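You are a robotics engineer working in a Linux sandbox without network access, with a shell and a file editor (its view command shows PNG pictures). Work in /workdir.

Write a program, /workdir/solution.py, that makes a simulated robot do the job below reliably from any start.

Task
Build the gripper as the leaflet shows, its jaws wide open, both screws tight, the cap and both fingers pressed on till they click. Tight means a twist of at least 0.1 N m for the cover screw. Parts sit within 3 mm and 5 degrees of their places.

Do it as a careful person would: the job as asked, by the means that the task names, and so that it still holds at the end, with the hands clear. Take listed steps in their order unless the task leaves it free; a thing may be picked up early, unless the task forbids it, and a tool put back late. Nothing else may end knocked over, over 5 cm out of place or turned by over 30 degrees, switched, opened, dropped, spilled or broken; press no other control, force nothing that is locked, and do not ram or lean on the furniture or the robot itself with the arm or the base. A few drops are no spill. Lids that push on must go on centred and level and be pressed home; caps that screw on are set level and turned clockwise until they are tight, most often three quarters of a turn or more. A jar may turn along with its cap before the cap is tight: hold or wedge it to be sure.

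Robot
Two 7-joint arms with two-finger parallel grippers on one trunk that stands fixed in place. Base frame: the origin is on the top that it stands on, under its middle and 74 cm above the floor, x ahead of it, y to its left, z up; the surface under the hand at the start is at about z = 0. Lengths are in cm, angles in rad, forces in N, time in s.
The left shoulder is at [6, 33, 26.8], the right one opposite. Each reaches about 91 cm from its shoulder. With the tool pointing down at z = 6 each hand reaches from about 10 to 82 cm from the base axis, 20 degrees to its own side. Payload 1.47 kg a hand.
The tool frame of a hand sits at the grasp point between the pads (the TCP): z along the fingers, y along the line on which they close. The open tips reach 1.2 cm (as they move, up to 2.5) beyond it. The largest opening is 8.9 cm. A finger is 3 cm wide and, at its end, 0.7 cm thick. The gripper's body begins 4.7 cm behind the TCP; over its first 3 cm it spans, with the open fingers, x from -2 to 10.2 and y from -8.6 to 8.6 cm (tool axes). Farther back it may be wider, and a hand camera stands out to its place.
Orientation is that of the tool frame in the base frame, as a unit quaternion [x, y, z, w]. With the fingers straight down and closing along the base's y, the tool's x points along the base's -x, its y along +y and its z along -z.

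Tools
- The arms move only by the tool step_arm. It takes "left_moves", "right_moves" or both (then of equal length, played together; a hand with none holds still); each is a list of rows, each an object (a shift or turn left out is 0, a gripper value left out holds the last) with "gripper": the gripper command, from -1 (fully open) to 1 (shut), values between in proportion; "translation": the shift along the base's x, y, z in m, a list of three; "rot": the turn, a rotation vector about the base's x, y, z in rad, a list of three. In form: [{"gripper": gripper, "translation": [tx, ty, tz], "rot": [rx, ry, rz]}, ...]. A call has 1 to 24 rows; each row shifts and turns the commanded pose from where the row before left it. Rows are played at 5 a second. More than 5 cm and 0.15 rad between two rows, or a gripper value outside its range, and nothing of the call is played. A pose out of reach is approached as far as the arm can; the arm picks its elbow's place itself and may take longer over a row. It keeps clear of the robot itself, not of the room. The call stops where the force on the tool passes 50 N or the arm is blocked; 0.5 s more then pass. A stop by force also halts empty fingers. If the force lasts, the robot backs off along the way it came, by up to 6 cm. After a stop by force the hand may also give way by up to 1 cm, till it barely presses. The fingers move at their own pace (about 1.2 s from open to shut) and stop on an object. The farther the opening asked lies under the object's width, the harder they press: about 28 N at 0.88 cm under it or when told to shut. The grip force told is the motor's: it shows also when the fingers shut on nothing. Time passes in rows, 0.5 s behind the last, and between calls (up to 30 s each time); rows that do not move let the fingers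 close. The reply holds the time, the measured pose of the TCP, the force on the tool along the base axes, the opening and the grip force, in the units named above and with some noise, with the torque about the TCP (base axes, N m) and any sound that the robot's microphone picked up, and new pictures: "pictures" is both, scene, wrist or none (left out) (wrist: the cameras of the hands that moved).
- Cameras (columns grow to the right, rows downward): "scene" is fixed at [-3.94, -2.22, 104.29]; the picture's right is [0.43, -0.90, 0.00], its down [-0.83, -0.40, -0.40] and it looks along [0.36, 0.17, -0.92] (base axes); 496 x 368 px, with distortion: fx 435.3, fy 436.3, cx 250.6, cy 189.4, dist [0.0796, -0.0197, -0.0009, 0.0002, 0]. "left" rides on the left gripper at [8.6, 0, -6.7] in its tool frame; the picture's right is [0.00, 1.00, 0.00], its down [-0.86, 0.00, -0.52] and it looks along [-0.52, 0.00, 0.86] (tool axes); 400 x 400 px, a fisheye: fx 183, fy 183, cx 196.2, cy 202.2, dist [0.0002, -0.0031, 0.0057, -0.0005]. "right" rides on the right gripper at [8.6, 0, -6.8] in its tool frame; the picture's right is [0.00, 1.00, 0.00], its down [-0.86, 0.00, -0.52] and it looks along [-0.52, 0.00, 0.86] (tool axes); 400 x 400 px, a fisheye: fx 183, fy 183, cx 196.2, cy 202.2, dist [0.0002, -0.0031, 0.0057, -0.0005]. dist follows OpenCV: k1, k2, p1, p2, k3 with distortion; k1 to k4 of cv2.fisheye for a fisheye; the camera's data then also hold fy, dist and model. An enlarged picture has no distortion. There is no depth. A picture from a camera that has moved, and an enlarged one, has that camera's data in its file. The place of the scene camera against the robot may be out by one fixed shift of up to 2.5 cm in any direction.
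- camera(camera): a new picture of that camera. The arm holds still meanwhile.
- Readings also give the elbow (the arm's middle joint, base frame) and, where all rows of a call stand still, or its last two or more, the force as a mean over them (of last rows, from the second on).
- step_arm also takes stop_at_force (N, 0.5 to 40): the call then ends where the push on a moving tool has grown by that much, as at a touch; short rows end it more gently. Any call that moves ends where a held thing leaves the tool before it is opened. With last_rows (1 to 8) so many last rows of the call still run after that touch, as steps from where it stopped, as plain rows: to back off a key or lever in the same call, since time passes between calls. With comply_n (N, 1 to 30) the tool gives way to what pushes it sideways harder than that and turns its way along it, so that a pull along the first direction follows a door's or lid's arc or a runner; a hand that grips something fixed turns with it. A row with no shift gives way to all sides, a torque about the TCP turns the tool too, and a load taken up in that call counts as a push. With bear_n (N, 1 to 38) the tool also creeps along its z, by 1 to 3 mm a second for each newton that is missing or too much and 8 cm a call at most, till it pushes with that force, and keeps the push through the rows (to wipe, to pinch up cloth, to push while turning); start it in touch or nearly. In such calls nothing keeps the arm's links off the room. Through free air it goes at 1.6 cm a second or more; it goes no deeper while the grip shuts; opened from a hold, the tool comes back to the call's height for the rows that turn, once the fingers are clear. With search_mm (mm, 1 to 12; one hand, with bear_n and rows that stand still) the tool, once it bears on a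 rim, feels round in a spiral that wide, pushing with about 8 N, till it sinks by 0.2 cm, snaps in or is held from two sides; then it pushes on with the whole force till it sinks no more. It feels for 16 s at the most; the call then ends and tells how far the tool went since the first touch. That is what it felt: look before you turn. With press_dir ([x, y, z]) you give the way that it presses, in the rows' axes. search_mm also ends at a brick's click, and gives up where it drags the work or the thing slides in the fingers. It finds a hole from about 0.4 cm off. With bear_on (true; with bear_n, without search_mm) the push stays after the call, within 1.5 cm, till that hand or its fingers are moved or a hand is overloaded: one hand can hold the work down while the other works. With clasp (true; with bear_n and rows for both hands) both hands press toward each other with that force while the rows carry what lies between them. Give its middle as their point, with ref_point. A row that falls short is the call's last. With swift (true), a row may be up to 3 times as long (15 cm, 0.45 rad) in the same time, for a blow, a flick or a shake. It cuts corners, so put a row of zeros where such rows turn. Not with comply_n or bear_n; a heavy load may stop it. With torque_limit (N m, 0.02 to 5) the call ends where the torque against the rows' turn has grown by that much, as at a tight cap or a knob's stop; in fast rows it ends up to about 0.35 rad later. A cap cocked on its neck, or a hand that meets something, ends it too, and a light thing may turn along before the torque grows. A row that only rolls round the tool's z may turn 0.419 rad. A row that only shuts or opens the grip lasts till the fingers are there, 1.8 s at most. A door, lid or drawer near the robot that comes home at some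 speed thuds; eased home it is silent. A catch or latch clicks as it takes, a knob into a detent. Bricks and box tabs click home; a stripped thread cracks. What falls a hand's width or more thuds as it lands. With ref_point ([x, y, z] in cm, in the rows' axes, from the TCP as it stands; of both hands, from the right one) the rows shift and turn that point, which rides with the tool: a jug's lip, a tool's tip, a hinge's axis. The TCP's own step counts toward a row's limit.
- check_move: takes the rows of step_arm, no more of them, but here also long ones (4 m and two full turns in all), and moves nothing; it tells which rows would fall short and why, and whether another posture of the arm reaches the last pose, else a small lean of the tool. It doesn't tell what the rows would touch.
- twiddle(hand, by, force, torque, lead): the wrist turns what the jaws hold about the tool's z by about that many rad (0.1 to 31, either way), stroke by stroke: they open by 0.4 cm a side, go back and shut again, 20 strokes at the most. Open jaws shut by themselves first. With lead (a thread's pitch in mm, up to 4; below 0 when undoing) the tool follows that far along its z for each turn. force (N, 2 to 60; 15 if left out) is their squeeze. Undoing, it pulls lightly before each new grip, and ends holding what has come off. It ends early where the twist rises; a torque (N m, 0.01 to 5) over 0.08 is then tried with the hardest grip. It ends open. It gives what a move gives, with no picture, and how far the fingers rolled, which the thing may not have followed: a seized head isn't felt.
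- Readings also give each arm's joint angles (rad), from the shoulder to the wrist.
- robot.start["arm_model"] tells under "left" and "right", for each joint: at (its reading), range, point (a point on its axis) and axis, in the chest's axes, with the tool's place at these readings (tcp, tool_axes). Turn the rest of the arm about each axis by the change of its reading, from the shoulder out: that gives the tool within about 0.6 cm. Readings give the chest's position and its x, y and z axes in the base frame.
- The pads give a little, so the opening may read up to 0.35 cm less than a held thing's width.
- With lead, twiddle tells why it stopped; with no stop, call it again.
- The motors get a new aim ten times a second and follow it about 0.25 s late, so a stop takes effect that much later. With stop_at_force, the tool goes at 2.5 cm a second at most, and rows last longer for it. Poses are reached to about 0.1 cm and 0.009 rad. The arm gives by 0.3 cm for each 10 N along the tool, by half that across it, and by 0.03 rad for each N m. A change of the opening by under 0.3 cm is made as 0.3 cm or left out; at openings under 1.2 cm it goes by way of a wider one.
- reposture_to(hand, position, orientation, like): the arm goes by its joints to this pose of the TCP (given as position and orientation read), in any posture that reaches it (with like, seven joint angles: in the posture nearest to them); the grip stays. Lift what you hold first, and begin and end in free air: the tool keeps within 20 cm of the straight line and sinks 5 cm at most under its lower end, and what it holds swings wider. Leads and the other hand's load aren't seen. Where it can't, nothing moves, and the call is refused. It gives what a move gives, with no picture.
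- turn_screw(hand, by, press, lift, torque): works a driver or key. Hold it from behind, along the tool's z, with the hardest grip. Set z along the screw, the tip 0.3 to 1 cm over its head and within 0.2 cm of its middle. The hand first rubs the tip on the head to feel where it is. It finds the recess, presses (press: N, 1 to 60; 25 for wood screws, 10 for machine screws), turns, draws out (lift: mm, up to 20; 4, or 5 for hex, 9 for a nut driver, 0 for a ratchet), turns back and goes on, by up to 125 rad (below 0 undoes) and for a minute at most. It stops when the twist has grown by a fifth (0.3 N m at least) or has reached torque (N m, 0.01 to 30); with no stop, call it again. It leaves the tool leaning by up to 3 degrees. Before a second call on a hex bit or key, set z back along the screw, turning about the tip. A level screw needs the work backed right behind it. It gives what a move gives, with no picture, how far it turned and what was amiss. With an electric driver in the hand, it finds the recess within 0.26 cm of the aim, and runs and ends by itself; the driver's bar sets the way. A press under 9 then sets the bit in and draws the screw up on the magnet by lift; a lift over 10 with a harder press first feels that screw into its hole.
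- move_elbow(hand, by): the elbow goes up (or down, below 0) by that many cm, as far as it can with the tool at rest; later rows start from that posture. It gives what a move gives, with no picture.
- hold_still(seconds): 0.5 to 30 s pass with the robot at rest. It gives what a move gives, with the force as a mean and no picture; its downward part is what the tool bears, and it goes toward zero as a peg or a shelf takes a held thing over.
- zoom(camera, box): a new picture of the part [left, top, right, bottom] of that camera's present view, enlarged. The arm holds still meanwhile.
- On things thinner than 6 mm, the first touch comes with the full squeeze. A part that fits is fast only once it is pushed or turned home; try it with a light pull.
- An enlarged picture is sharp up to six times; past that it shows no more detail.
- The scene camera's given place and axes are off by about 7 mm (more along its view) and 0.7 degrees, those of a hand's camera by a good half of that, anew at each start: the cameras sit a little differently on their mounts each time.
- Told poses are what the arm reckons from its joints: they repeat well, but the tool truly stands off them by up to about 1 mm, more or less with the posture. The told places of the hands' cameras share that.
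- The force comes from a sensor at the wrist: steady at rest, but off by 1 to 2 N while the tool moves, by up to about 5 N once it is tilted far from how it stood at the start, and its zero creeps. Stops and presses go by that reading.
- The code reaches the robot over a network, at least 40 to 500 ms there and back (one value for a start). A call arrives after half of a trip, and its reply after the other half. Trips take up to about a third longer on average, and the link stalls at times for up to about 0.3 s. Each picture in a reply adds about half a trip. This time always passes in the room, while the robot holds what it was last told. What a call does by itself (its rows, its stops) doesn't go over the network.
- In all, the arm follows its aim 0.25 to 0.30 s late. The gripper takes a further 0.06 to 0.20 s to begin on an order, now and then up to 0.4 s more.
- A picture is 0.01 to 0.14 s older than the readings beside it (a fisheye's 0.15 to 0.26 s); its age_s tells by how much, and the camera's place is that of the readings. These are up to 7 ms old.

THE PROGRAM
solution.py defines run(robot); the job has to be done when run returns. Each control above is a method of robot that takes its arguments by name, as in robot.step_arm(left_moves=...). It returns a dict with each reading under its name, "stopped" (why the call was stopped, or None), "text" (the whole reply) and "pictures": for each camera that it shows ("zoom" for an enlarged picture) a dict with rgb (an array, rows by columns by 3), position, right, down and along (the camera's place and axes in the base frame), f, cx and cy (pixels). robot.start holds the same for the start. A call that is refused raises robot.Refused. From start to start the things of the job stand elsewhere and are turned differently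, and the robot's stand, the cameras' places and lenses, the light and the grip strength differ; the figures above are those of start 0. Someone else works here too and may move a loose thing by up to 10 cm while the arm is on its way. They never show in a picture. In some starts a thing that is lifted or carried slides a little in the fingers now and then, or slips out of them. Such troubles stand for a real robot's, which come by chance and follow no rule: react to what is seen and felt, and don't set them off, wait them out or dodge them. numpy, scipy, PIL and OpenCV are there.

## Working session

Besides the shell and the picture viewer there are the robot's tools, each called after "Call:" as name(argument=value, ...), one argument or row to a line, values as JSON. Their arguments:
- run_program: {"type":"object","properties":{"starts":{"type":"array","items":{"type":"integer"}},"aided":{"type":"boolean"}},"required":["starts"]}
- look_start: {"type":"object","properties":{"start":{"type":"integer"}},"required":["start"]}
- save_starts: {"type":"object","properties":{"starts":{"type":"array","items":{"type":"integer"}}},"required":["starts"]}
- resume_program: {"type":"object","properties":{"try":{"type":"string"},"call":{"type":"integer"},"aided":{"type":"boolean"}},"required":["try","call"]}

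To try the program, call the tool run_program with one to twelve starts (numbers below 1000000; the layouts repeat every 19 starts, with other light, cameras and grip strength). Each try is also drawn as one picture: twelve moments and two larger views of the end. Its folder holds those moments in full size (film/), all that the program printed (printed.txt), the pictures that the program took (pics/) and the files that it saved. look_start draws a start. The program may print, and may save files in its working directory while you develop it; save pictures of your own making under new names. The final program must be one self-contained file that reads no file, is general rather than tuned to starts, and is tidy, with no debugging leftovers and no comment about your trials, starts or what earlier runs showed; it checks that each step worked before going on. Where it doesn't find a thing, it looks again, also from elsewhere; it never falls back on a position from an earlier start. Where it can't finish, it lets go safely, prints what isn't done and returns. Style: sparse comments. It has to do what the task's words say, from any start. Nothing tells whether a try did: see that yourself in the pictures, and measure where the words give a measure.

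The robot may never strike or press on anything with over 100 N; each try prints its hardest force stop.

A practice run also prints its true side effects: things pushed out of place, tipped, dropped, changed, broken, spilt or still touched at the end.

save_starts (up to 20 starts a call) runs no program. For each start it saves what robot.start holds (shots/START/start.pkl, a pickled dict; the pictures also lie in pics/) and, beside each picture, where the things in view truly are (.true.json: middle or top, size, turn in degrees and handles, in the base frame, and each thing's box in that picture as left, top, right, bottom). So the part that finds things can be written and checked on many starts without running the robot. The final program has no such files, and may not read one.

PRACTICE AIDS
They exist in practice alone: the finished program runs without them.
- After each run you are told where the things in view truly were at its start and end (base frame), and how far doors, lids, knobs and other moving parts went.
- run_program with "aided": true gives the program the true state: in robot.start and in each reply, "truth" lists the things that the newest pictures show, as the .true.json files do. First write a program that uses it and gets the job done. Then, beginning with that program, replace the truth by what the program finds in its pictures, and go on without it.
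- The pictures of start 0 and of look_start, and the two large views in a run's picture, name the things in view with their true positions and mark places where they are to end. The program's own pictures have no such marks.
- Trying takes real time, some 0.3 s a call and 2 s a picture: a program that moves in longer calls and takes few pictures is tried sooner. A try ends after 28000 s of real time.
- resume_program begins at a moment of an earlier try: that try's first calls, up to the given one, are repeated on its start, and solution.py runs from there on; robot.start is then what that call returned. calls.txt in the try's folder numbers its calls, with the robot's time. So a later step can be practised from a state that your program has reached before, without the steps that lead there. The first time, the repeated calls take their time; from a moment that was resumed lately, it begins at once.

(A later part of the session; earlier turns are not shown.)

```bash
cd /workdir; cat src/f_scene.py
```

```text
# ---------------------------------------------------------------- what lies where

FREE = (1.0, 1.0, 1.0, 0.5, 0.5, 0.5)
LYING = (1.0, 1.0, 0.2, 0.1, 0.1, 0.5)
FLAT = (1.0, 1.0, 0.1, 0.004, 0.004, 0.3)
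SLIDING = (0.4, 0.05, 0.03, 0.005, 0.005, 0.02)
SCANS = ((36, (9, 27, 45, 61)), (30, (0, 18, 36, 54)), (41, (5, 22, 40, 57)))
SMALL = (SLIDE, PINION, SCREW, BUSH, CAP, FINGER, PAD)


class Thing:
    """A thing at pose T; once it is built in, 'seat' is its pose on the body."""

    def __init__(self, kind, T, sure=1.0):
        self.kind, self.T, self.sure = kind, T, sure
        self.seat, self.seen_by, self.share, self.fast = None, None, 1.0, False

    @property
    def middle(self):
        return carry(self.T, self.kind.shape.middle)

    @property
    def lowest(self):
        return carry(self.T, self.kind.shape.hull)[:, 2].min()

    def covers(self, points, margin=0.5):
        """The share of the points that lie in the thing, or this close to it."""
        return (distances(dots(points), blocks_of(self.kind.bulk, self.T)) < margin).mean()


class Scene:
    """The things found so far, and the looking for them."""

    def __init__(self, rig):
        self.rig, self.things, self.lost = rig, [], []
        self.doubtful, self.hints, self.duds = [], [], []
        self.surveyed, self.driver_rest, self.body_astray = False, None, False

    def one(self, kind):
        return next((t for t in self.things if t.kind is kind), None)

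    def built(self, *kinds):
        return [t for t in self.things if t.seat is not None and (not kinds or t.kind in kinds)]

    def strays(self):
        """The parts that are not built in yet."""
        return [t for t in self.things if t.seat is None and t.kind in (COVER, *SMALL)]

    def missing(self, kind):
        return kind.count - sum(t.kind is kind for t in self.things)

    def assembly(self, without=()):
        T = self.one(BODY).T
        return Model([(t.kind.shape, t.seat) for t in self.built() if t not in without], shift(*T[:2, 3]) @ turn(Z, heading(T[:3, 0])), FLAT)

    def move_body(self, T):
        for thing in self.built():
            thing.T = T @ thing.seat

    def register(self, views, models=(), slack=0.6, wobble=0.05, unsure=()):
        """Corrects the pose of the assembly by all but its unsure parts, fitting the other models along with it."""
        whole = self.assembly(unsure)
        for reach in (slack, 0.08) if views else ():
            views = fit(views, [*models, whole], reach, [(t.kind.shape, t.T) for t in unsure], wobble)
        sketch(views, [*models, whole], "compare")
        trace("  body", show6(gap_between(whole.prior, whole.T)), whole.share, whole.least, "drift", views and views[-1].drift)
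        self.body_astray = whole.share < 0.5
        if self.body_astray:
            raise Failed("the body is not where it was")
        self.move_body(whole.T)
        return views

    def jaw(self, member):
        """The built parts that slide as one with this one."""
        return [t for t in self.built(SLIDE, FINGER, PAD) if t.seat[0, 3] * member.seat[0, 3] > 0]

    def measure_jaw(self, views, member, slack, screens=()):
        """Corrects where a jaw stands on the body; tells whether it was seen."""
        riders, body, tries = self.jaw(member), self.one(BODY).T, []
        now = next(t.seat[0, 3] for t in riders if t.kind is SLIDE)
        members = [(t.kind.shape, inv(member.seat) @ t.seat) for t in riders]
        for x in now, *np.sign(now) * (POST - 0.4 * np.arange(6)):
            tries.append(Model(members, body @ shift(x - now) @ member.seat, SLIDING, body))
            for reach in (slack if x == now else 0.25, 0.08):
                fit(views, tries[-1:], reach, self.screens(riders) + list(screens), 0.001)
            if tries[0].share > 0.7:
                break
        model = max(tries, key=lambda m: m.gain + 4 * (m is tries[0]))
        trace("  jaw", show6(gap_between(member.seat, inv(body) @ model.T)), model.share, model.length, np.array([m.share for m in tries]))
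        for thing, (_, T) in zip(riders, model.placed()) if model.share > 0.5 else ():
            thing.T, thing.seat = T, inv(body) @ T
        return model.share > 0.5

    def shortfalls(self):
        """How far each slide stands in from wide open."""
        return [POST - abs(t.seat[0, 3]) for t in self.built(SLIDE)]

    def blocks(self, without=()):
        leaflet = self.one(LEAFLET)
        if leaflet is None:
            return [block(0, 60, -100, 100, 0, 12), block(42, 60, -100, 100, 0, 27), block(56, 90, -100, 100, 0, 100)]
        foot, ys = leaflet.T[:3, 3], [t.middle[1] for t in self.things]
        upright = pose(foot, turn(Z, heading(leaflet.T[:3, 0]))[:3, :3])
        found = blocks_of([prism(rect(-21, 21, 13, 19.5), 0, 24), prism(rect(-21, 21, 6.5, 13), 0, 11)], upright)
        found += [block(foot[0] + 20, 150, -150, 150, 0, 100), block(20, 90, max(max(ys) + 20, foot[1] + 58), 150, 0, 27)]
        return found + [b for t in self.things if t not in without for b in blocks_of(t.kind.bulk, t.T)]

    def screens(self, without=()):
        return [(t.kind.shape, t.T) for t in self.things if t not in without and t.kind not in (BOARD, TRAY)]

    def floor_at(self, points, margin=0.0):
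        """The height of what a thing would lie on there."""
        boards = [t for t in self.things if t.kind in (BOARD, TRAY)]
        return BOARD_TOP * np.any([(np.abs(carry(inv(t.T), points)[..., :2]) < t.kind.shape.high[:2] + margin).all(-1) for t in boards], 0)

    def floors(self, point, margin):
        return sorted({self.floor_at(point, -margin), self.floor_at(point, margin)})

    # ---- getting pictures

    def go_first(self, hand, poses, blocks, gap=None):
        """Travels to the easiest of the first few poses that the arm can take."""
        ranked = []
        for rank, T in poses:
            ranked += [(rank + cost, T, q) for cost, q in self.rig.postures(hand, [T], blocks, gap, 0.7)[:2]]
            if len(ranked) >= 7:
                break
        return any(self.rig.travel(hand, T, q, blocks) for _, T, q in sorted(ranked, key=lambda r: r[0])[:5])

    def park(self, hand):
        side, foot = (1 if hand == "left" else -1), self.rig.arms[hand].foot
        poses = [(0.2 * k, pose(foot) @ turn(Z, side * swing) @ shift(42, 0, 45) @ tool_down(PI + twist))
                 for k, swing in enumerate((0.9, 0.6, 1.2)) for twist in (0, -1.5, 1.5)]
        if any(norm((self.rig.tool(hand) - T)[:3, 3]) < 2 for _, T in poses) or self.go_first(hand, poses, self.blocks()):
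            self.rig.parked[hand] = self.rig.joints(hand)

    def take_view(self, hand, point, spread, distance, leans, earlier=(), target=(), avoid=()):
        """Brings the camera to where it sees the point, from a side apart from the earlier eyes."""
        rig, blocks = self.rig, self.blocks() + list(avoid)
        choices = [(0.3 * i + 0.5 * j, rig.viewpoint(hand, point, distance * far, yaw, lean))
                   for i, lean in enumerate(leans) for j, far in enumerate((1, 1.3, 1.7, 2.2)) for yaw in np.arange(18) * PI / 9]
        tools = np.array([T for _, T in choices])
        free = clearance(placed(tools, hand_balls(rig.gap(hand))), blocks + COLUMNS + TRUNK) > 1.5
        free &= rig.arms[hand].stretch(tools) < 4
        eyes = (tools @ rig.eye(hand))[:, :3, 3]
        hidden = np.zeros((4, len(eyes)), bool)
        for shape, T in ROBOT + self.screens(target) + hand_screens(rig.tool(other(hand)), rig.gap(other(hand))):
            back = inv(T)
            for row, off in zip(hidden, np.array([X, -X, Y, -Y]) * spread):
                row |= shape.hides(np.tile(carry(back, point + off), (len(eyes), 1)), carry(back, eyes))
        poses = []
        for i in np.flatnonzero(free & (hidden.sum(0) < 3)):
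            (rank, T), sight = choices[i], eyes[i] - point
            apart = min([angle_between(sight, eye - point) for eye in earlier] + [1.2])
            poses.append((rank + hidden[:, i].sum() + 2.5 * (1.2 - apart) ** 2 + 0.25 * norm(gap_between(rig.tool(hand), T)[3:]), T))
        return self.go_first(hand, sorted(poses, key=lambda p: p[0]), blocks)

    def look(self, hand, point, half, stands, target=(), avoid=(), apart=()):
        """Pictures of the point from several sides; a stand is a distance and the leans to try."""
        views = []
        for distance, *leans in stands:
            if self.take_view(hand, point, min(1.0, half / 3), distance, leans, [*apart, *(v.camera[:3, 3] for v in views)], target, avoid):
                views.append(self.rig.snap(hand, point, half))
        return views

    def sweep(self, hand, x, y):
        """Three pictures of a strip of the table, from high above it."""
        rig = self.rig
        poses = [(0, rig.viewpoint(hand, np.array([x, y, 0]), 43, yaw, 0, 0.33)) for yaw in (-PI / 2, PI / 2)]
        if not self.go_first(hand, poses, self.blocks()):
            return []
        return [rig.snap(hand, np.array([at, y, 0]), 15.5) for at in (x - 23, x, x + 22)]

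    def overview(self, hand, y):
        """A wide picture toward the back of the table."""
        point = np.array([56, y, 11])
        poses = [(0, self.rig.viewpoint(hand, point, 48, yaw, lean)) for yaw, lean in ((0, 0.75), (0.3, 0.7), (-0.3, 0.7), (0, 0.6))]
        return [self.rig.snap(hand, point, 33)] if self.go_first(hand, poses, self.blocks()) else []

    # ---- finding things in pictures

    def best_fit(self, views, kind, poses, places, grain, leeway, screens=(), tries=3, wobble=0.1, alone=False):
        models = [Model(kind.shape, T, leeway) for _, T in search(views, kind.shape, poses, places, grain)[:tries]]
        return max((self.rated(views, kind, m, 1.5 * grain, screens, wobble, alone) for m in models), key=lambda m: m.worth)

    def rated(self, views, kind, model, slack, screens=(), wobble=0.1, alone=False):
        fit(views, [model], slack, screens, wobble)
        model.tint = tint(views, kind, model.T, alone)
        model.worth = model.gain * min(1, model.tint / 0.5) - 1e3 * (model.tint < 0.15)
        return model

    def find_big(self, views, kind, places, grain, yaws):
        """Adds the thing, if it is still missing and the pictures show it at one of the places."""
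        if self.one(kind):
            return
        height, likely = kind.lying(kind.downs[0]) @ np.r_[kind.shape.middle[:2], 0.7 * kind.shape.high[2], 1], False
        for view in views:
            mask = cv2.blur(np.float32(view.coloured(kind.colour) & ~view.blank), (int(9 * kind.shape.radius),) * 2)
            seen = view.open_to(places + height[:3], margin=0)
            seen[seen] = mask[tuple(view.project(places[seen] + height[:3]).astype(int).T[::-1])] > 0.3
            likely |= seen
        if np.any(likely):
            model = self.best_fit(views, kind, [kind.lying(kind.downs[0], a) for a in yaws], places[likely], grain, FLAT, wobble=0.3)
            trace("big", kind.name, show(model.T), model.share, model.gain, model.tint)
            if model.share > 0.5 and model.tint > 0.4:
                self.things.append(Thing(kind, shift(z=-model.T[2, 3] * (kind in (BOARD, TRAY))) @ model.T))

    def blot(self, views, things):
        for view in views:
            for shape, T in ROBOT:
                view.blot(shape.solids[:2], T)
            for thing in things:
                view.blot(thing.kind.bulk[1:4] if thing.kind in (BOARD, TRAY) else thing.kind.bulk, thing.T)

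    def candidates(self, views, kinds):
        """What may be things of these kinds in the pictures, the likeliest first, none overlapping another.

        Spots that fit none of them are kept as hints."""
        spots, found, done, kept, foot = [], [], [], [], self.one(LEAFLET).T[:3, 3]
        corners = [p for t in self.things if t.kind in (BOARD, TRAY) for p in carry(t.T, t.kind.shape.hull) if p[2] < 1]
        for view in views:
            pixels, busy = view.busy_spots()
            points = view.on_plane(pixels, 1.2)
            within = (points[:, 0] > -6) & (points[:, 0] < foot[0] + 21) & (np.abs(points[:, 1] - foot[1]) < 60)
            spots += zip(busy[within], points[within])

        def doubt(point):
            return 0.5 ** sum(any(norm((point - p)[:2]) < 1.2 for p in group) for group in (corners, self.duds))

        for busy, point in sorted(spots, key=lambda s: -s[0]):
            if any(norm(point - p) < 0.9 for _, p, _ in done) or any(t.sure > 0.55 and t.covers(point[None]) for _, t in found):
                continue
            near = sorted((v for v in views if v.open_to(point + 0.7 * np.array([X, -X, Y, -Y]), margin=10).mean() > 0.4),
                          key=lambda v: np.abs(v.project(point) - v.half).max())[:2]
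            plausible = [kind for kind in SMALL if near and near[0].shows(kind.colour, point)]
            done.append((busy * doubt(point), point, plausible))
            for kind in (kind for kind in kinds if kind in plausible):
                grain, half = np.clip(kind.shape.radius / 12, 0.1, 0.35), 0.85 * kind.shape.radius
                poses = kind.poses(min(0.3, 2 * grain / kind.shape.radius), kind.rests if self.surveyed else kind.downs)
                places = grid(point, half, grain, self.floors(point, half + 1))
                model = self.best_fit(near, kind, poses, places, grain, LYING, tries=2, alone=True)
                if model.share > 0.42 and model.tint > 0.2:
                    sure = model.share * min(1, model.tint / 0.6) * doubt(carry(model.T, kind.shape.middle))
                    found.append((sure * model.worth / len(near), Thing(kind, model.T, sure)))
        for _, thing in sorted(found, key=lambda f: -f[0]):
            if all(t.covers(carry(thing.T, thing.kind.shape.points[::5])) < 0.4 for t in kept):
                kept.append(thing)
        self.hints = [(p, plausible) for _, p, plausible in sorted(done, key=lambda d: -d[0])
                      if not any(t.covers(p[None]) for t in kept if t.sure > 0.45)]
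        return sorted(kept, key=lambda t: -t.sure)

    def add_small(self, views):
        """Adds what the pictures show of the small parts that are missing."""
        self.blot(views, self.things)
        self.doubtful = []
        for thing in self.candidates(views, [kind for kind in SMALL if self.missing(kind) > 0]):
            trace("candidate", thing.kind.name, thing.middle, thing.sure)
            if self.missing(thing.kind) > 0 and thing.sure > 0.45:
                self.things.append(thing)
            elif thing.sure > 0.25:
                self.doubtful.append(thing)

    def calibrate(self, hand):
        """Corrects the camera's mount from pictures of the body."""
        body = self.one(BODY)
        views = self.look(hand, body.middle + 1.5 * Z, 8, [(24, 0.15, 0.55), (17, 0.85, 0.55), (17, 0.85, 0.55), (20, 0.7, 0.55),
                                                           (17, 0.3, 0.55), (24, 0.85, 0.55)], [body])
        for first in (1.3, 0.9, 1.8) if len(views) > 2 else ():
            model, self.rig.mount[hand][:] = Model(BODY.shape, body.T, FLAT), np.eye(4)
            for slack, wobble in ((first, 0.3), (0.7, 0.2), (0.3, 0.1), (0.1, 0.05)):
                fit(views, [model], slack, wobble=wobble, calibrate=True)
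            trace("calibrate", hand, len(views), gap_between(np.eye(4), self.rig.mount[hand]) * (1, 1, 1, 57, 57, 57), show(model.T), model.share)
            if model.share > 0.68:
                body.T = model.T
                return True
        self.rig.mount[hand][:] = np.eye(4)
        return False

    def scan(self, x, ys):
        """Pictures of the whole table from both hands: wide ones, and strips."""
        wide, views = [], []
        for hand, side in (("right", -1), ("left", 1)):
            self.park(other(hand))
            wide += [] if self.one(LEAFLET) else self.overview(hand, side * (ys[0] + 5))
            views += [view for y in ys for view in self.sweep(hand, x, side * y)]
        self.park("left")
        return wide, views

    def survey(self):
        """Finds the things of the job and calibrates both cameras."""
        across, around, calibrated = np.arange(-6, 7) * 0.07 - PI / 2, np.arange(32) * PI / 32, set()
        for x, ys in SCANS:
            wide, views = self.scan(x, ys)
            self.find_big(wide, LEAFLET, grid((58, 0), (16, 45), 1.2), 1.2, across)
            self.blot(views, self.things)
            self.find_big(views, BODY, grid((32, 0), (20, 45), 0.5), 0.5, around)
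            if not self.one(LEAFLET) or not self.one(BODY):
                continue
            for hand in HANDS:
                if hand not in calibrated and self.calibrate(hand):
                    calibrated.add(hand)
                self.park(hand)
            if len(calibrated) < 2:
                self.things.remove(self.one(BODY))
                continue
            self.one(BODY).seat, places = np.eye(4), grid((35, 0), (20, 60), 1)
            self.find_big(views, TRAY, places, 1, across)
            if self.one(TRAY):
                self.find_big(views, BOARD, places[norm(places - self.one(TRAY).middle, axis=1) > 20], 1, across)
                self.find_big(views, DRIVER, grid(self.one(TRAY).middle, 11, 0.5, [BOARD_TOP]), 0.5, np.arange(96) * PI / 48)
            self.find_big(views, COVER, grid((35, 0), (25, 60), 0.5, [BOARD_TOP]), 0.5, around)
            if all(self.one(kind) for kind in (BOARD, TRAY, DRIVER, COVER)):
                self.add_small(views)
                self.surveyed = True
                return
        raise Failed("the things of the job were not all found")

    # ---- close looks

    def identify(self, views, thing):
        """The pose that fits the close pictures best, as a rated model."""
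        kind, point, screens = thing.kind, thing.middle, self.screens([thing])
        grain = np.clip(kind.shape.radius / 14, 0.08, 0.3)
        floors, step = self.floors(point, kind.shape.radius), min(0.25, 2 * grain / kind.shape.radius)
        if thing.lowest > floors[-1] + 0.5:
            floors = thing.lowest + np.array([-0.25, 0, 0.25])
        models = [self.rated(views, kind, Model(kind.shape, thing.T @ U, FREE), 0.4, screens, 0.05)
                  for U in [np.eye(4)] + [shift(z=0.8) @ turn(X, PI)] * (kind is COVER)]
        for down in kind.rests:
            models.append(self.best_fit(views, kind, kind.poses(step, [down]), grid(point, 1.0, grain, floors), grain, FREE, screens, 2, 0.05))
        for half, enough in (1.0, 0.72), (0.8 * kind.shape.radius + 0.8, 0.6):
            best = max(models, key=lambda m: m.worth)
            if best.share < enough or half == 1 and kind.settled(best.T) is None:
                places = grid(point, half, 1.5 * grain, floors)
                models.append(self.best_fit(views, kind, kind.any_poses(0.35), places, 1.5 * grain, FREE, screens, 8, 0.05))
        trace("identify", kind.name, *["%.2f/%.1f" % (m.share, m.worth) for m in models])
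        return self.rated(views, kind, Model(kind.shape, max(models, key=lambda m: m.worth).T, FREE), 0.1, screens, 0.05)

    def inspect(self, hand, thing):
        """Measures a loose thing from close by; tells whether it is there."""
        half = thing.kind.shape.radius + 2
        stands = [(13 + half, 0.3, 0.1, 0.6), (13 + half, 0.75, 0.5, 0.2), (13 + half, 0.75, 0.5, 0.2)]
        self.park(other(hand))
        views = self.look(hand, thing.middle, half, stands, [thing])
        if len(views) < 2:
            return False
        model = self.identify(views, thing)
        T = thing.kind.settled(model.T) if thing.lowest < BOARD_TOP + 0.5 else None
        if T is not None:
            model = self.rated(views, thing.kind, Model(thing.kind.shape, T, FLAT), 0.1, self.screens([thing]), 0.05)
        trace("inspect", hand, thing.kind.name, len(views), T is not None, show(model.T), "low %.2f" % carry(model.T, thing.kind.shape.hull)[:, 2].min(), model.share, model.tint)
        sketch(views, [model], "inspect")
        buried = BODY.shape.inside(carry(inv(self.one(BODY).T) @ model.T, thing.kind.shape.points)).mean() > 0.3
        if model.share < (0.44 if thing.kind is SCREW else 0.48) or model.gain < 2 or model.tint < 0.3 or buried:
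            return False
        thing.T, thing.seen_by, thing.share = model.T, hand, model.share
        for stale in self.strays():
            if stale is not thing and thing.covers(carry(stale.T, stale.kind.shape.points[::5]), 0.1) > 0.4:
                self.things.remove(stale)
        return True

    def nearer_hand(self, point):
        return min(HANDS, key=lambda h: abs(norm((point - self.rig.arms[h].foot)[:2]) - 30))

    def forget_absent(self, views, things):
        """Forgets those of the things that the pictures no longer show in their places."""
        for thing in things if views else ():
            model = Model(thing.kind.shape, thing.T, LYING)
            fit(views, [model], 0.3, self.screens([thing]), 0.1)
            if model.length > 5 * thing.kind.shape.radius and model.share < 0.38:
                trace("forgotten", thing.kind.name, thing.middle, model.share)
                self.things.remove(thing)

    def look_around(self, point):
        """Pictures of what lies within some 14 cm of the point."""
        hand = self.nearer_hand(point)
        self.park(other(hand))
        views = self.look(hand, point * (1, 1, 0) + Z, 15, [(34, 0.1, 0.3, 0.5), (34, 0.5, 0.3)], self.things)
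        self.forget_absent(views, self.strays())
        return views

    def add_missing(self, views, kind, point, half):
        self.blot(views, self.things)
        for big in (COVER, DRIVER) if kind is DRIVER else (COVER,):
            self.find_big(views, big, grid(point, half, 0.5, (0, BOARD_TOP)), 0.5, np.arange(0, big.period or 2 * PI, 0.07))
        self.add_small(views)

    def search_assembly(self, kind):
        """Adds a thing that has fallen on or against what is built."""
        body, shape, whole = self.one(BODY), kind.shape, self.assembly()
        hand, grain = self.nearer_hand(body.middle), np.clip(shape.radius / 7, 0.15, 0.45)
        self.park(other(hand))
        views = self.look(hand, body.middle + Z, 11, [(27, 0.3, 0.6), (25, 0.8, 0.5), (25, 0.8, 0.5), (25, 0.8, 0.5)], self.built())
        if len(views) < 2:
            return
        views = fit(views, [whole], 0.6)
        places = grid(body.middle, 9 + 0.3 * shape.radius, grain, np.arange(0.3, 12, grain))
        room = distances(dots(places), [b for s, T in whole.placed() for b in blocks_of(s.solids, T)])
        places = places[np.minimum(room, places[:, 2] + 9 * (room > 3.9)) < min(3.9, 0.8 * shape.radius)]
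        places = places[~np.any([s.inside(carry(inv(T), places)) for s, T in whole.placed()], axis=0) | (kind is COVER)]
        crowds = []
        for view in views:
            view.erase(whole)
            crowding = view.crowding(kind.colour, 0.45 * shape.radius * view.scale_at(body.middle))
            u, v = view.project(places).clip(0, 2 * view.half - 1).astype(int).T
            crowds.append(np.sqrt(crowding[v, u]))
        poses = [shift(*-carry(T, shape.middle)) @ T for T in kind.any_poses(min(0.35, 1.3 / shape.radius))]
        places = places[np.argsort(-np.sum(crowds, axis=0))[:np.clip(5_000_000 // len(poses), 600, 12000)]]
        model = self.best_fit(views, kind, poses, places, grain, FREE, self.screens(), 20, 0.05)
        trace("on the assembly", kind.name, show(model.T), model.share, model.length, model.tint)
        sketch(views, [model], "fallen")
        if model.share > 0.4 and model.tint > 0.3:
            self.things.append(Thing(kind, model.T))

    def lose(self, thing):
        self.things.remove(thing)
        self.lost.append(thing.middle)

    def leads(self, kind):
        """Loose things of this kind to look at: one just lost, those known, then what a wider and wider search brings."""
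        def known():
            return sorted((t for t in self.things if t.kind is kind and t.seat is None), key=lambda t: -t.sure)

        def found_by(search, *arguments):
            before = list(self.things)
            search(*arguments)
            return [t for t in known() if t not in before]

        def around(point):
            found = found_by(self.add_missing, self.look_around(point), kind, point, 16)
            if not self.missing(kind):
                yield from found
            if norm((point - self.one(BODY).middle)[:2]) < 20:
                yield from found_by(self.search_assembly, kind)
            yield from found

        while self.lost:
            yield from around(self.lost.pop())
        for thing in known():
            yield thing
            yield from around(thing.middle)
        for x, ys in (None, None), *SCANS:
            if x:
                yield from found_by(self.add_missing, self.scan(x, ys)[1], kind, (35, 0), (30, 65))
            guesses, earlier = [t.T for t in self.doubtful if t.kind is kind][:3], len(self.duds)
            guesses += [shift(*p[:2], self.floor_at(p)) @ kind.lying(kind.downs[0]) for p, kinds in self.hints if kind in kinds][:4]
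            for thing in (Thing(kind, T, 0) for T in guesses):
                if all(norm((thing.middle - p)[:2]) > 1.2 for p in self.duds[earlier:]):
                    self.things.append(thing)
                    yield thing
        yield from found_by(self.search_assembly, kind)

    def seek(self, kind):
        """A loose thing of this kind, measured from close by."""
        for thing in self.leads(kind):
            if thing not in self.things:
                continue
            if thing.seen_by or self.inspect(self.nearer_hand(thing.middle), thing):
                return thing
            self.duds.append(thing.middle)
            self.things.remove(thing)
        raise Failed(f"no {kind.name} found")

    def review(self):
        """Measures the assembly and its jaws anew, and checks that no part has left it."""
        body, built = self.one(BODY), self.built()
        hand = self.nearer_hand(body.middle)
        self.park(other(hand))
        self.rig.jaws(hand, WIDEST)
        views = self.look(hand, body.T[:3, 3] + 8 * Z, 8.5, [(24, 0.3, 0.6), (22, 0.8, 0.5), (22, 0.8, 0.5)], built)
        views = self.register(views, unsure=self.built(SLIDE, PINION, FINGER, PAD))
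        seen = [self.measure_jaw(views, t, 0.5) for t in self.built(SLIDE)]
        self.forget_absent(views, self.built(SCREW, BUSH, CAP, FINGER, PAD))
        sketch(views, [self.assembly()], "final")
        self.lost += [t.middle for t in built if t not in self.things]
        if self.built() != built or not all(seen):
            raise Failed("a part is not seen where it was built in")

    def find_body_again(self):
        """Finds the body, which may have been moved, with what is built on it."""
        body, top = self.one(BODY), (self.built(COVER) or self.built(BODY))[0]
        views = self.look_around(body.middle)
        poses = [turn(Z, heading(body.T[:3, 0]) + a) @ top.seat for a in np.arange(-16, 16) * PI / 32]
        if views:
            model = self.best_fit(views, top.kind, poses, grid(body.middle, 13, 0.4), 0.4, FLAT)
            if model.share > 0.45:
                self.move_body(model.T @ inv(top.seat))
        self.review()

    def free_places(self, kind, lying):
        """That pose over the origin turned eight ways, each at a flat and clear spot that both hands reach."""
        spots, places, around = grid((32, self.one(BODY).T[1, 3] / 2), (14, 30), 2), [], [turn(Z, k * PI / 4) for k in range(8)]
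        blocks = self.blocks([self.one(BOARD)]) + COLUMNS + TRUNK
        strain = sum(np.maximum(0, np.abs(norm(spots - arm.foot, axis=1) - 44) - 14) for arm in self.rig.arms.values())
        hull = carry(lying, kind.shape.hull) * (1, 1, 0)
        outline = np.array([share * hull[(hull @ R[:3, 0]).argmax()] for R in around for share in (1, 0.6, 0.2)])
        for R in around:
            points = spots[:, None] + carry(R, outline)
            floors = np.c_[self.floor_at(points, -2), self.floor_at(points, 2)]
            balls = np.dstack([points + floors[:, :1, None] * Z, np.ones(points.shape[:2])])
            room = distances(balls, blocks) + distances(balls + (0, 0, 3, 4), blocks) - 50 * np.ptp(floors, axis=1)
            best = (room - 0.25 * strain - 0.012 * (spots[:, 0] - 32) ** 2).argmax()
            places.append(shift(*spots[best, :2], floors[best, 0]) @ R @ lying)
        return places
```

```bash
cd /workdir; cat src/g_grasp.py
```

```text
# ---------------------------------------------------------------- choosing grasps

# Where each kind can be pinched: the middle, the line on which the jaws close, the width, how poor a hold it is.
PINCHES = {
    SLIDE: [((0, 0, 2.6), X, 1.0, 0), ((0, 0, 2.6), Y, 1.0, 0), ((0, 0, 0.5), Y, 4.7, 3), ((0, 1.6, 0.5), X, 1.6, 3),
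            ((4.2, -1.8, 0.49), Z, 0.98, 3)],
    PINION: [((0, 0, 2.1), Y, 1.2, 0), ((0, 0, 0.5), X, 2.84, 3)],
    COVER: [((x, 0, z), Y, 5.8, abs(x) / 4 + 0.45 - z) for x in (0, 4, -4) for z in (0.45, 0.35)],
    SCREW: [((0, 0, 1.36), Y, 1.09, 0), ((0, 0, 0.35), Y, 0.574, 1)],
    BUSH: [((0, 0, 1.22), Y, 2.4, 0), ((0, 0, 0.2), Y, 1.78, 1)],
    CAP: [((0, 0, 0.9), Y, 2.2, 0), ((0, 0, 0.2), Y, 2.2, 1)],
    FINGER: [((0, 0, 1.6), Y, 2.0, 0), ((0.5, 0, 1.6), Y, 2.0, 0.3), ((0, 0, 1.6), X, 2.0, 0.2), ((0.3, 0, 3.6), Y, 1.8, 0.5)],
    PAD: [((0.385, 0, 2.3), Y, 2.2, 0), ((0.385, 0, 1.55), Y, 2.2, 0.2), ((0.07, 0, 2.6), X, 1.405, 0.5),
          ((0.25, 0, 1.55), Z, 3.1, 3)],
    DRIVER: [((0, 0, 14.4), Y, 3.18, 0), ((0, 0, 17.4), Y, 3.18, 1)],
}
LAST_RESORTS = {
    SLIDE: [((4.2, -1.75, 0.5), Y, 1.3, 1)],
    PINION: [((0, 0, 0.5), (np.cos(a), np.sin(a), 0), 2.9, 3) for a in np.arange(1, 4) * PI / 20] + [((0, 0, 1.3), Z, 2.6, 3)],
    SCREW: [((0, 0, 0.8), Z, 1.6, 3)],
    FINGER: [((0.3, 0, 2.3), Z, 4.56, 3)],
}
SHOVE = 7.0


def opening(width):
    return max(2.0, width + 1.1)


def way_out(tool):
    """The steepest way up that slips a thing out from between the open jaws."""
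    return unit(Z - tool[:3, 1] * tool[2, 1])


def way_clear(tool, way, balls, blocks):
    """The way from there that strays least from the given one and meets nothing."""
    ways = [unit(way - k * tool[:3, 2]) for k in (0, 0.5, 1.5, 20)]
    paths = [placed(np.array([backed(tool, w, by) for by in np.linspace(0, 6, 13)]), balls) for w in ways]
    rooms = [np.minimum(clearance(path, blocks), distances(path, COLUMNS + TRUNK) - np.linspace(0, 1, 13)) for path in paths]
    return ways[np.argmax([min(room.min() - min(room[0], 0.1), -0.05) for room in rooms])]


def backed(tool, way, by):
    return shift(*way * by) @ tool


class Grasps:
    """All ways to pinch a kind of thing, as tool poses in its frame. Those of one 'stance' differ by a shift alone.

    For 'tight' quarters the jaws open less, may brush what is near, and take slighter holds too."""

    def __init__(self, kind, tight):
        rows, pitches, heft = [], np.arange(24 if kind.period else 13) * PI / 12, max(1, kind.shape.radius / 2.5)
        pinches = PINCHES[kind] + LAST_RESORTS.get(kind, []) * tight
        for stance, ((middle, axis, width, poor), pitch, flip) in enumerate(itertools.product(pinches, pitches, (0, PI))):
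            T = pose(middle) @ swung(np.eye(4), Y, axis) @ turn(Y, pitch) @ turn(Z, flip)
            rows += [(T @ shift(off, 0, depth - tip_reach(width)), width, stance, poor + 0.4 * off ** 2 + heft * (1.15 - depth) ** 2)
                     for off in (-1.1, -0.6, 0, 0.6, 1.1) for depth in (0.3, 0.5, 0.7, 1.1) + (0.1,) * tight]
            rows += [(T @ shift(off, 0, 0.28 - tip_reach(width)), width, stance, poor + 3 * heft) for off in (-1.33, 1.33)]
        self.tight, (self.poses, self.widths, self.stances, self.costs) = tight, map(np.array, zip(*rows))
        for width in np.unique(self.widths):
            some = np.flatnonzero(self.widths == width)
            room = distances(placed(self.poses[some], hand_balls(width + 0.3)), blocks_of(kind.bulk, np.eye(4)))
            self.costs[some[room < 0.09]] = np.inf

    def opening(self, width):
        return max(1.3, width + 0.5) if self.tight else opening(width)

    def costs_at(self, poses, blocks, among, aloft=False):
        """How awkward each grasp is with the thing at each of the poses; infinite where the hand has no room."""
        costs, spare = np.full((len(poses), len(self.poses)), np.inf), -0.08 if self.tight else 0.1
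        for width in np.unique(self.widths):
            balls = np.vstack([hand_balls(self.opening(width)), jaw_balls(width)])
            balls[balls[:, 3] > 0.9, 3] += 0.5
            for row, T in zip(costs, poses):
                some = np.flatnonzero(among & (self.widths == width))
                tools = T @ self.poses[some]
                if not aloft:
                    above = (tools[:, 2, :3] @ balls[:, :3].T - balls[:, 3]).min(1) + tools[:, 2, 3]
                    good = (above > spare) & (tools[:, 2, 2] < 0.1) & (np.abs(tools[:, 2, 1]) < 0.7)
                    some, tools = some[good], tools[good]
                if len(some):
                    room = (distances if aloft else clearance)(placed(tools, balls), blocks)
                    row[some] = np.where(room > spare, 2.5 * np.maximum(0, 0.45 - room) + 20 * np.maximum(0, 0.1 - room), np.inf)
                    if not aloft:
                        row[some] += 0.7 * np.arccos(np.clip(-tools[:, 2, 2], -1, 1)) ** 2
                        row[some] += 0.4 * (4 - distances(placed(tools, PALM_BALLS), COLUMNS))
        return costs


Plan = collections.namedtuple("Plan", "cost hand index grasp width gap poses")


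class Planner:
    def __init__(self, rig, scene, tried, tight=False):
        self.rig, self.scene, self.tried, self.tight, self.cache = rig, scene, tried, tight, {}

    def grasps(self, kind):
        if kind not in self.cache:
            self.cache[kind] = Grasps(kind, self.tight)
        return self.cache[kind]

    def end(self, thing, poses, among=True):
        """The poses of a thing at one end of its way, with the costs of all grasps there."""
        grasps = self.grasps(thing.kind)
        blocks = self.scene.blocks([thing]) + COLUMNS + TRUNK
        sunk = self.scene.floor_at(carry(poses[0], thing.kind.shape.middle)) - carry(poses[0], thing.kind.shape.hull)[:, 2].min()
        lifted = shift(z=sunk * (0 < sunk < 0.3)) @ poses
        return np.array(poses), grasps.costs_at(lifted, blocks, np.isfinite(grasps.costs) & among)

    def easiest(self, hand, thing, ends, extra=0.0):
        """The best plan for this hand to hold the thing alike at all the ends, or None."""
        grasps, arm, blocks = self.grasps(thing.kind), self.rig.arms[hand], self.scene.blocks([thing])
        for plan in self.tried:
            alike = (grasps.poses[:, :3, :3] * plan.grasp[:3, :3]).sum((1, 2))
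            extra = extra + (0.15 + 0.6 * np.exp(3 * (alike - 3))) * (plan.hand == hand)
        stretches = [arm.stretch(poses[:, None] @ grasps.poses) for poses, _ in ends]
        costs = [np.where(s < 6, c + 0.3 * s, np.inf) for (_, c), s in zip(ends, stretches)]
        known = [np.full((len(c), grasps.stances.max() + 1), np.nan) for c in costs]
        for _ in range(60):
            totals = [c + np.nan_to_num(k, nan=0.5, posinf=np.inf)[:, grasps.stances] for c, k in zip(costs, known)]
            total = grasps.costs + extra + sum(t.min(0) for t in totals)
            g = total.argmin()
            if np.isinf(total[g]):
                break
            chosen, stance = [t[:, g].argmin() for t in totals], grasps.stances[g]
            unknown = [(k[i], poses[i] @ grasps.poses[g]) for k, i, (poses, _) in zip(known, chosen, ends) if np.isnan(k[i, stance])]
            gap = grasps.opening(grasps.widths[g])
            if not unknown:
                return Plan(total[g], hand, g, grasps.poses[g], grasps.widths[g], gap, [poses[i] for i, (poses, _) in zip(chosen, ends)])
            row, tool = unknown[0]
            way = way_clear(tool, way_out(tool), hand_balls(gap), blocks)
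            found = self.rig.postures(hand, [backed(tool, way, 6), tool], blocks, gap, alone=True)
            row[stance] = 0.6 * found[0][0] if found else np.inf
        return None

    def direct(self, thing, start, goals, among=True):
        """The best plan to take the thing and bring it to one of the goals in the same grasp, or None."""
        ends, best = [start, self.end(thing, goals, among & np.isfinite(start[1]).any(0))], None
        for hand in sorted(HANDS, key=lambda h: h != thing.seen_by):
            plan = self.easiest(hand, thing, ends, 0.8 * (hand != thing.seen_by))
            best = plan if plan and (best is None or plan.cost < best.cost) else best
        return best

    def staging(self, thing, start, goal):
        """A plan to lay the thing down in the open, in a way that is nearer to being fit for the goal."""
        kind, grasps = thing.kind, self.grasps(thing.kind)
        usable = [np.isfinite(grasps.costs_at(kind.twins(kind.lying(down)), [], np.isfinite(grasps.costs))).any(0) for down in kind.downs]
        wanted, order = np.isfinite(goal[1]).any(0), []
        for _ in kind.downs:
            order += [i for i, some in enumerate(usable) if i not in order and (some & wanted).any()]
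            wanted = np.any([wanted] + [usable[i] for i in order], axis=0)
        for i in order or [0]:
            places = self.scene.free_places(kind, kind.lying(kind.downs[i]))
            if kind.period:
                ends = [self.end(thing, kind.twins(T), np.isfinite(goal[1]).any(0)) for T in places]
                places = [T for T, end in zip(places, ends) if any(self.easiest(h, thing, [end, goal]) for h in HANDS)] or places
            for rise in (0.08, 1.0, 2.2):
                plan = self.direct(thing, start, [shift(z=rise) @ U for T in places for U in kind.twins(T)[::1 if kind.period else 12]])
                if plan:
                    return plan, "down"
        return None

    def aside(self, thing):
        """A plan to lay the thing down in the open just as it is, or None."""
        start = self.end(thing, thing.kind.twins(thing.T))
        places = self.scene.free_places(thing.kind, shift(*-thing.middle[:2], -thing.lowest) @ thing.T)[::2]
        for rise in (0.1, 1.0, 2.2):
            plan = self.direct(thing, start, [shift(z=rise) @ U for T in places for U in thing.kind.twins(T)])
            if plan:
                return plan
        return None

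    def shoving(self, thing):
        """A hand and its poses over, behind and beyond the thing, to push that toward the open with the shut jaws; or None."""
        rig, blocks, jaws = self.rig, self.scene.blocks([thing]), jaw_balls(0)
        walls, own, first = blocks + COLUMNS + TRUNK, blocks_of(thing.kind.bulk, thing.T), rig.random.uniform(0, 1)
        floor = max(thing.lowest, self.scene.floor_at(thing.middle))
        # The jaws lean sideways only: a face that leans over the thing wedges it against the table.
        choices = list(itertools.product(first + np.arange(24) * PI / 12, np.linspace(-0.75, 0.75, 13), np.arange(4) * PI / 2))
        ways = np.array([turn(Z, a)[:3, 0] for a, _, _ in choices])
        tools = np.array([turn(Z, a) @ turn(X, lean) @ tool_down(yaw) for a, lean, yaw in choices])
        tips = placed(tools, jaws)
        under = tips[..., 2] - tips[..., 3]
        toes = np.where((under < under.min(1, keepdims=True) + 0.4)[..., None], tips[..., :3], np.nan)
        tools[:, :3, 3] = (thing.middle - np.nanmean(toes, 1)) * (1, 1, 0) + np.outer(floor + 0.15 - under.min(1), Z)
        for _ in range(32):
            tools[:, :3, 3] -= 0.25 * ways * (distances(placed(tools, jaws), own) < 0.4)[:, None]
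        gain = distances(dots(thing.middle + SHOVE * ways + 3 * Z, 6), walls) + 2 * tools[:, 2, 2] ** 2
        gain += 2 * np.nanstd((toes * np.cross(Z, ways)[:, None]).sum(-1), 1)
        hull = dots(carry(thing.T, thing.kind.shape.hull) + 0.3 * Z)[:, 0]
        for by in np.linspace(0, SHOVE, 5):
            moves = np.array([shift(*by * way) for way in ways])
            rooms = (clearance(placed(moves @ tools, jaws), walls), clearance(placed(moves @ tools, PALM_BALLS), walls) - 0.5,
                     distances(placed(moves, hull), walls) + 9 * (by == 0))
            gain[np.min(rooms, axis=0) < 0.1] = -np.inf
        trace("shoving", np.isfinite(gain).sum(), gain.max())
        for i, hand in itertools.product(np.argsort(-gain)[:25], sorted(HANDS, key=lambda h: h != thing.seen_by)):
            poses = [backed(tools[i], way_clear(tools[i], Z, hand_balls(0), blocks + own), 6), tools[i], backed(tools[i], ways[i], SHOVE)]
            if np.isfinite(gain[i]) and rig.postures(hand, poses, blocks, 0, alone=True):
                trace("  shove", hand, show(tools[i]), ways[i], np.array(choices[i]), gain[i])
                return hand, poses
        return None

    def beside(self, thing, held, width, goal):
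        """The thing's turns about itself, and for each the costs of the grasps next to a hand that holds it so."""
        rolls = np.array(thing.kind.twins(np.eye(4))[::1 if thing.kind.period else 6])
        blocks = hand_blocks(held, width) + hand_blocks(held, opening(width))
        grasps = self.grasps(thing.kind)
        alike = np.abs((rolls[:, None] @ grasps.poses)[..., :3, 1] @ held[:3, 1])   # across, the jaws meet the handle's flats
        return rolls, 2 * grasps.costs_at(rolls, blocks, np.isfinite(goal[1]).any(0), aloft=True) + 2 * alike * (thing.kind is DRIVER)

    def receive(self, hand, thing, rolls, costs, goal):
        """The plan for this hand to take the thing over and bring it to the goal, and the turn it refers to; or None."""
        plan = self.easiest(hand, thing, [goal], costs.min(0))
        return plan and (plan, rolls[costs[:, plan.index].argmin()])

    def relay(self, thing, start, goal):
        """Plans for one hand to take the thing and for the other to take it over, or None."""
        grasps, best = self.grasps(thing.kind), None
        first = grasps.costs + start[1].min(0)
        pairs = [(g, *self.beside(thing, grasps.poses[g], grasps.widths[g], goal)) for g in np.argsort(first)[:150] if np.isfinite(first[g])]
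        totals = np.array([first[g] + (costs.min(0) + grasps.costs + goal[1].min(0)).min() for g, _, costs in pairs])
        for i, hand in itertools.product(np.argsort(totals)[:10], HANDS):
            if np.isfinite(totals[i]) and (best is None or totals[i] < best[0] - 1.2):
                g, rolls, costs = pairs[i]
                plan = self.easiest(hand, thing, [start], np.where(np.arange(len(first)) == g, 0.8 * (hand != thing.seen_by), np.inf))
                passed = plan and self.receive(other(hand), thing, rolls, costs, goal)
                if passed and (best is None or plan.cost + passed[0].cost < best[0]):
                    best = plan.cost + passed[0].cost, plan, passed
        return best and best[1:]

    def meeting(self, giver, held, taken, gap):
        """A pose in the air for a thing, at which both grasps can be had, or None."""
        rig, blocks, taker = self.rig, self.scene.blocks(), other(giver)
        places = rig.random.uniform((26, -14, 14), (min(42, self.scene.one(LEAFLET).T[0, 3] - 14), 14, 31), (2000, 3))
        poses = np.array([pose(p, R) for p, R in zip(places, Rotation.random(len(places), 1).as_matrix())])
        poses = poses @ pose(-(held + taken)[:3, 3] / 2)
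        ease = -0.02 * places[:, 2] - 0.04 * np.maximum(0, 14 - norm((places - self.scene.one(BODY).middle)[:, :2], axis=1))
        for hand, grasp in ((giver, held), (taker, taken)):
            tools, arm = poses @ grasp, rig.arms[hand]
            ease += (tools[:, :3, 2] * unit(unit(places - arm.points[0]) - 0.7 * Z)).sum(1) - arm.stretch(tools)
            ease -= 10 * (clearance(placed(tools, np.vstack([PALM_BALLS, (0, 0, 0, 7)])), blocks) < 3.9)
        found = []
        for T in poses[np.argsort(-ease)[:30]]:
            first = rig.postures(giver, [T @ held, T @ held @ shift(z=-7)], blocks, margin=2, alone=True)
            second = first and rig.postures(taker, [T @ taken @ shift(z=-7), T @ taken], blocks, gap, 2, alone=True)
            if second:
                a, b = rig.arms[giver].balls(first[0][1])[0], rig.arms[taker].balls(second[0][1])[0]
                if (norm(a[:, None, :3] - b[:, :3], axis=-1) - a[:, None, 3] - b[:, 3]).min() > 10:
                    found.append((first[0][0] + second[0][0], T))
            if len(found) > 4:
                break
        return min(found, key=lambda f: f[0])[1] if found else None
```

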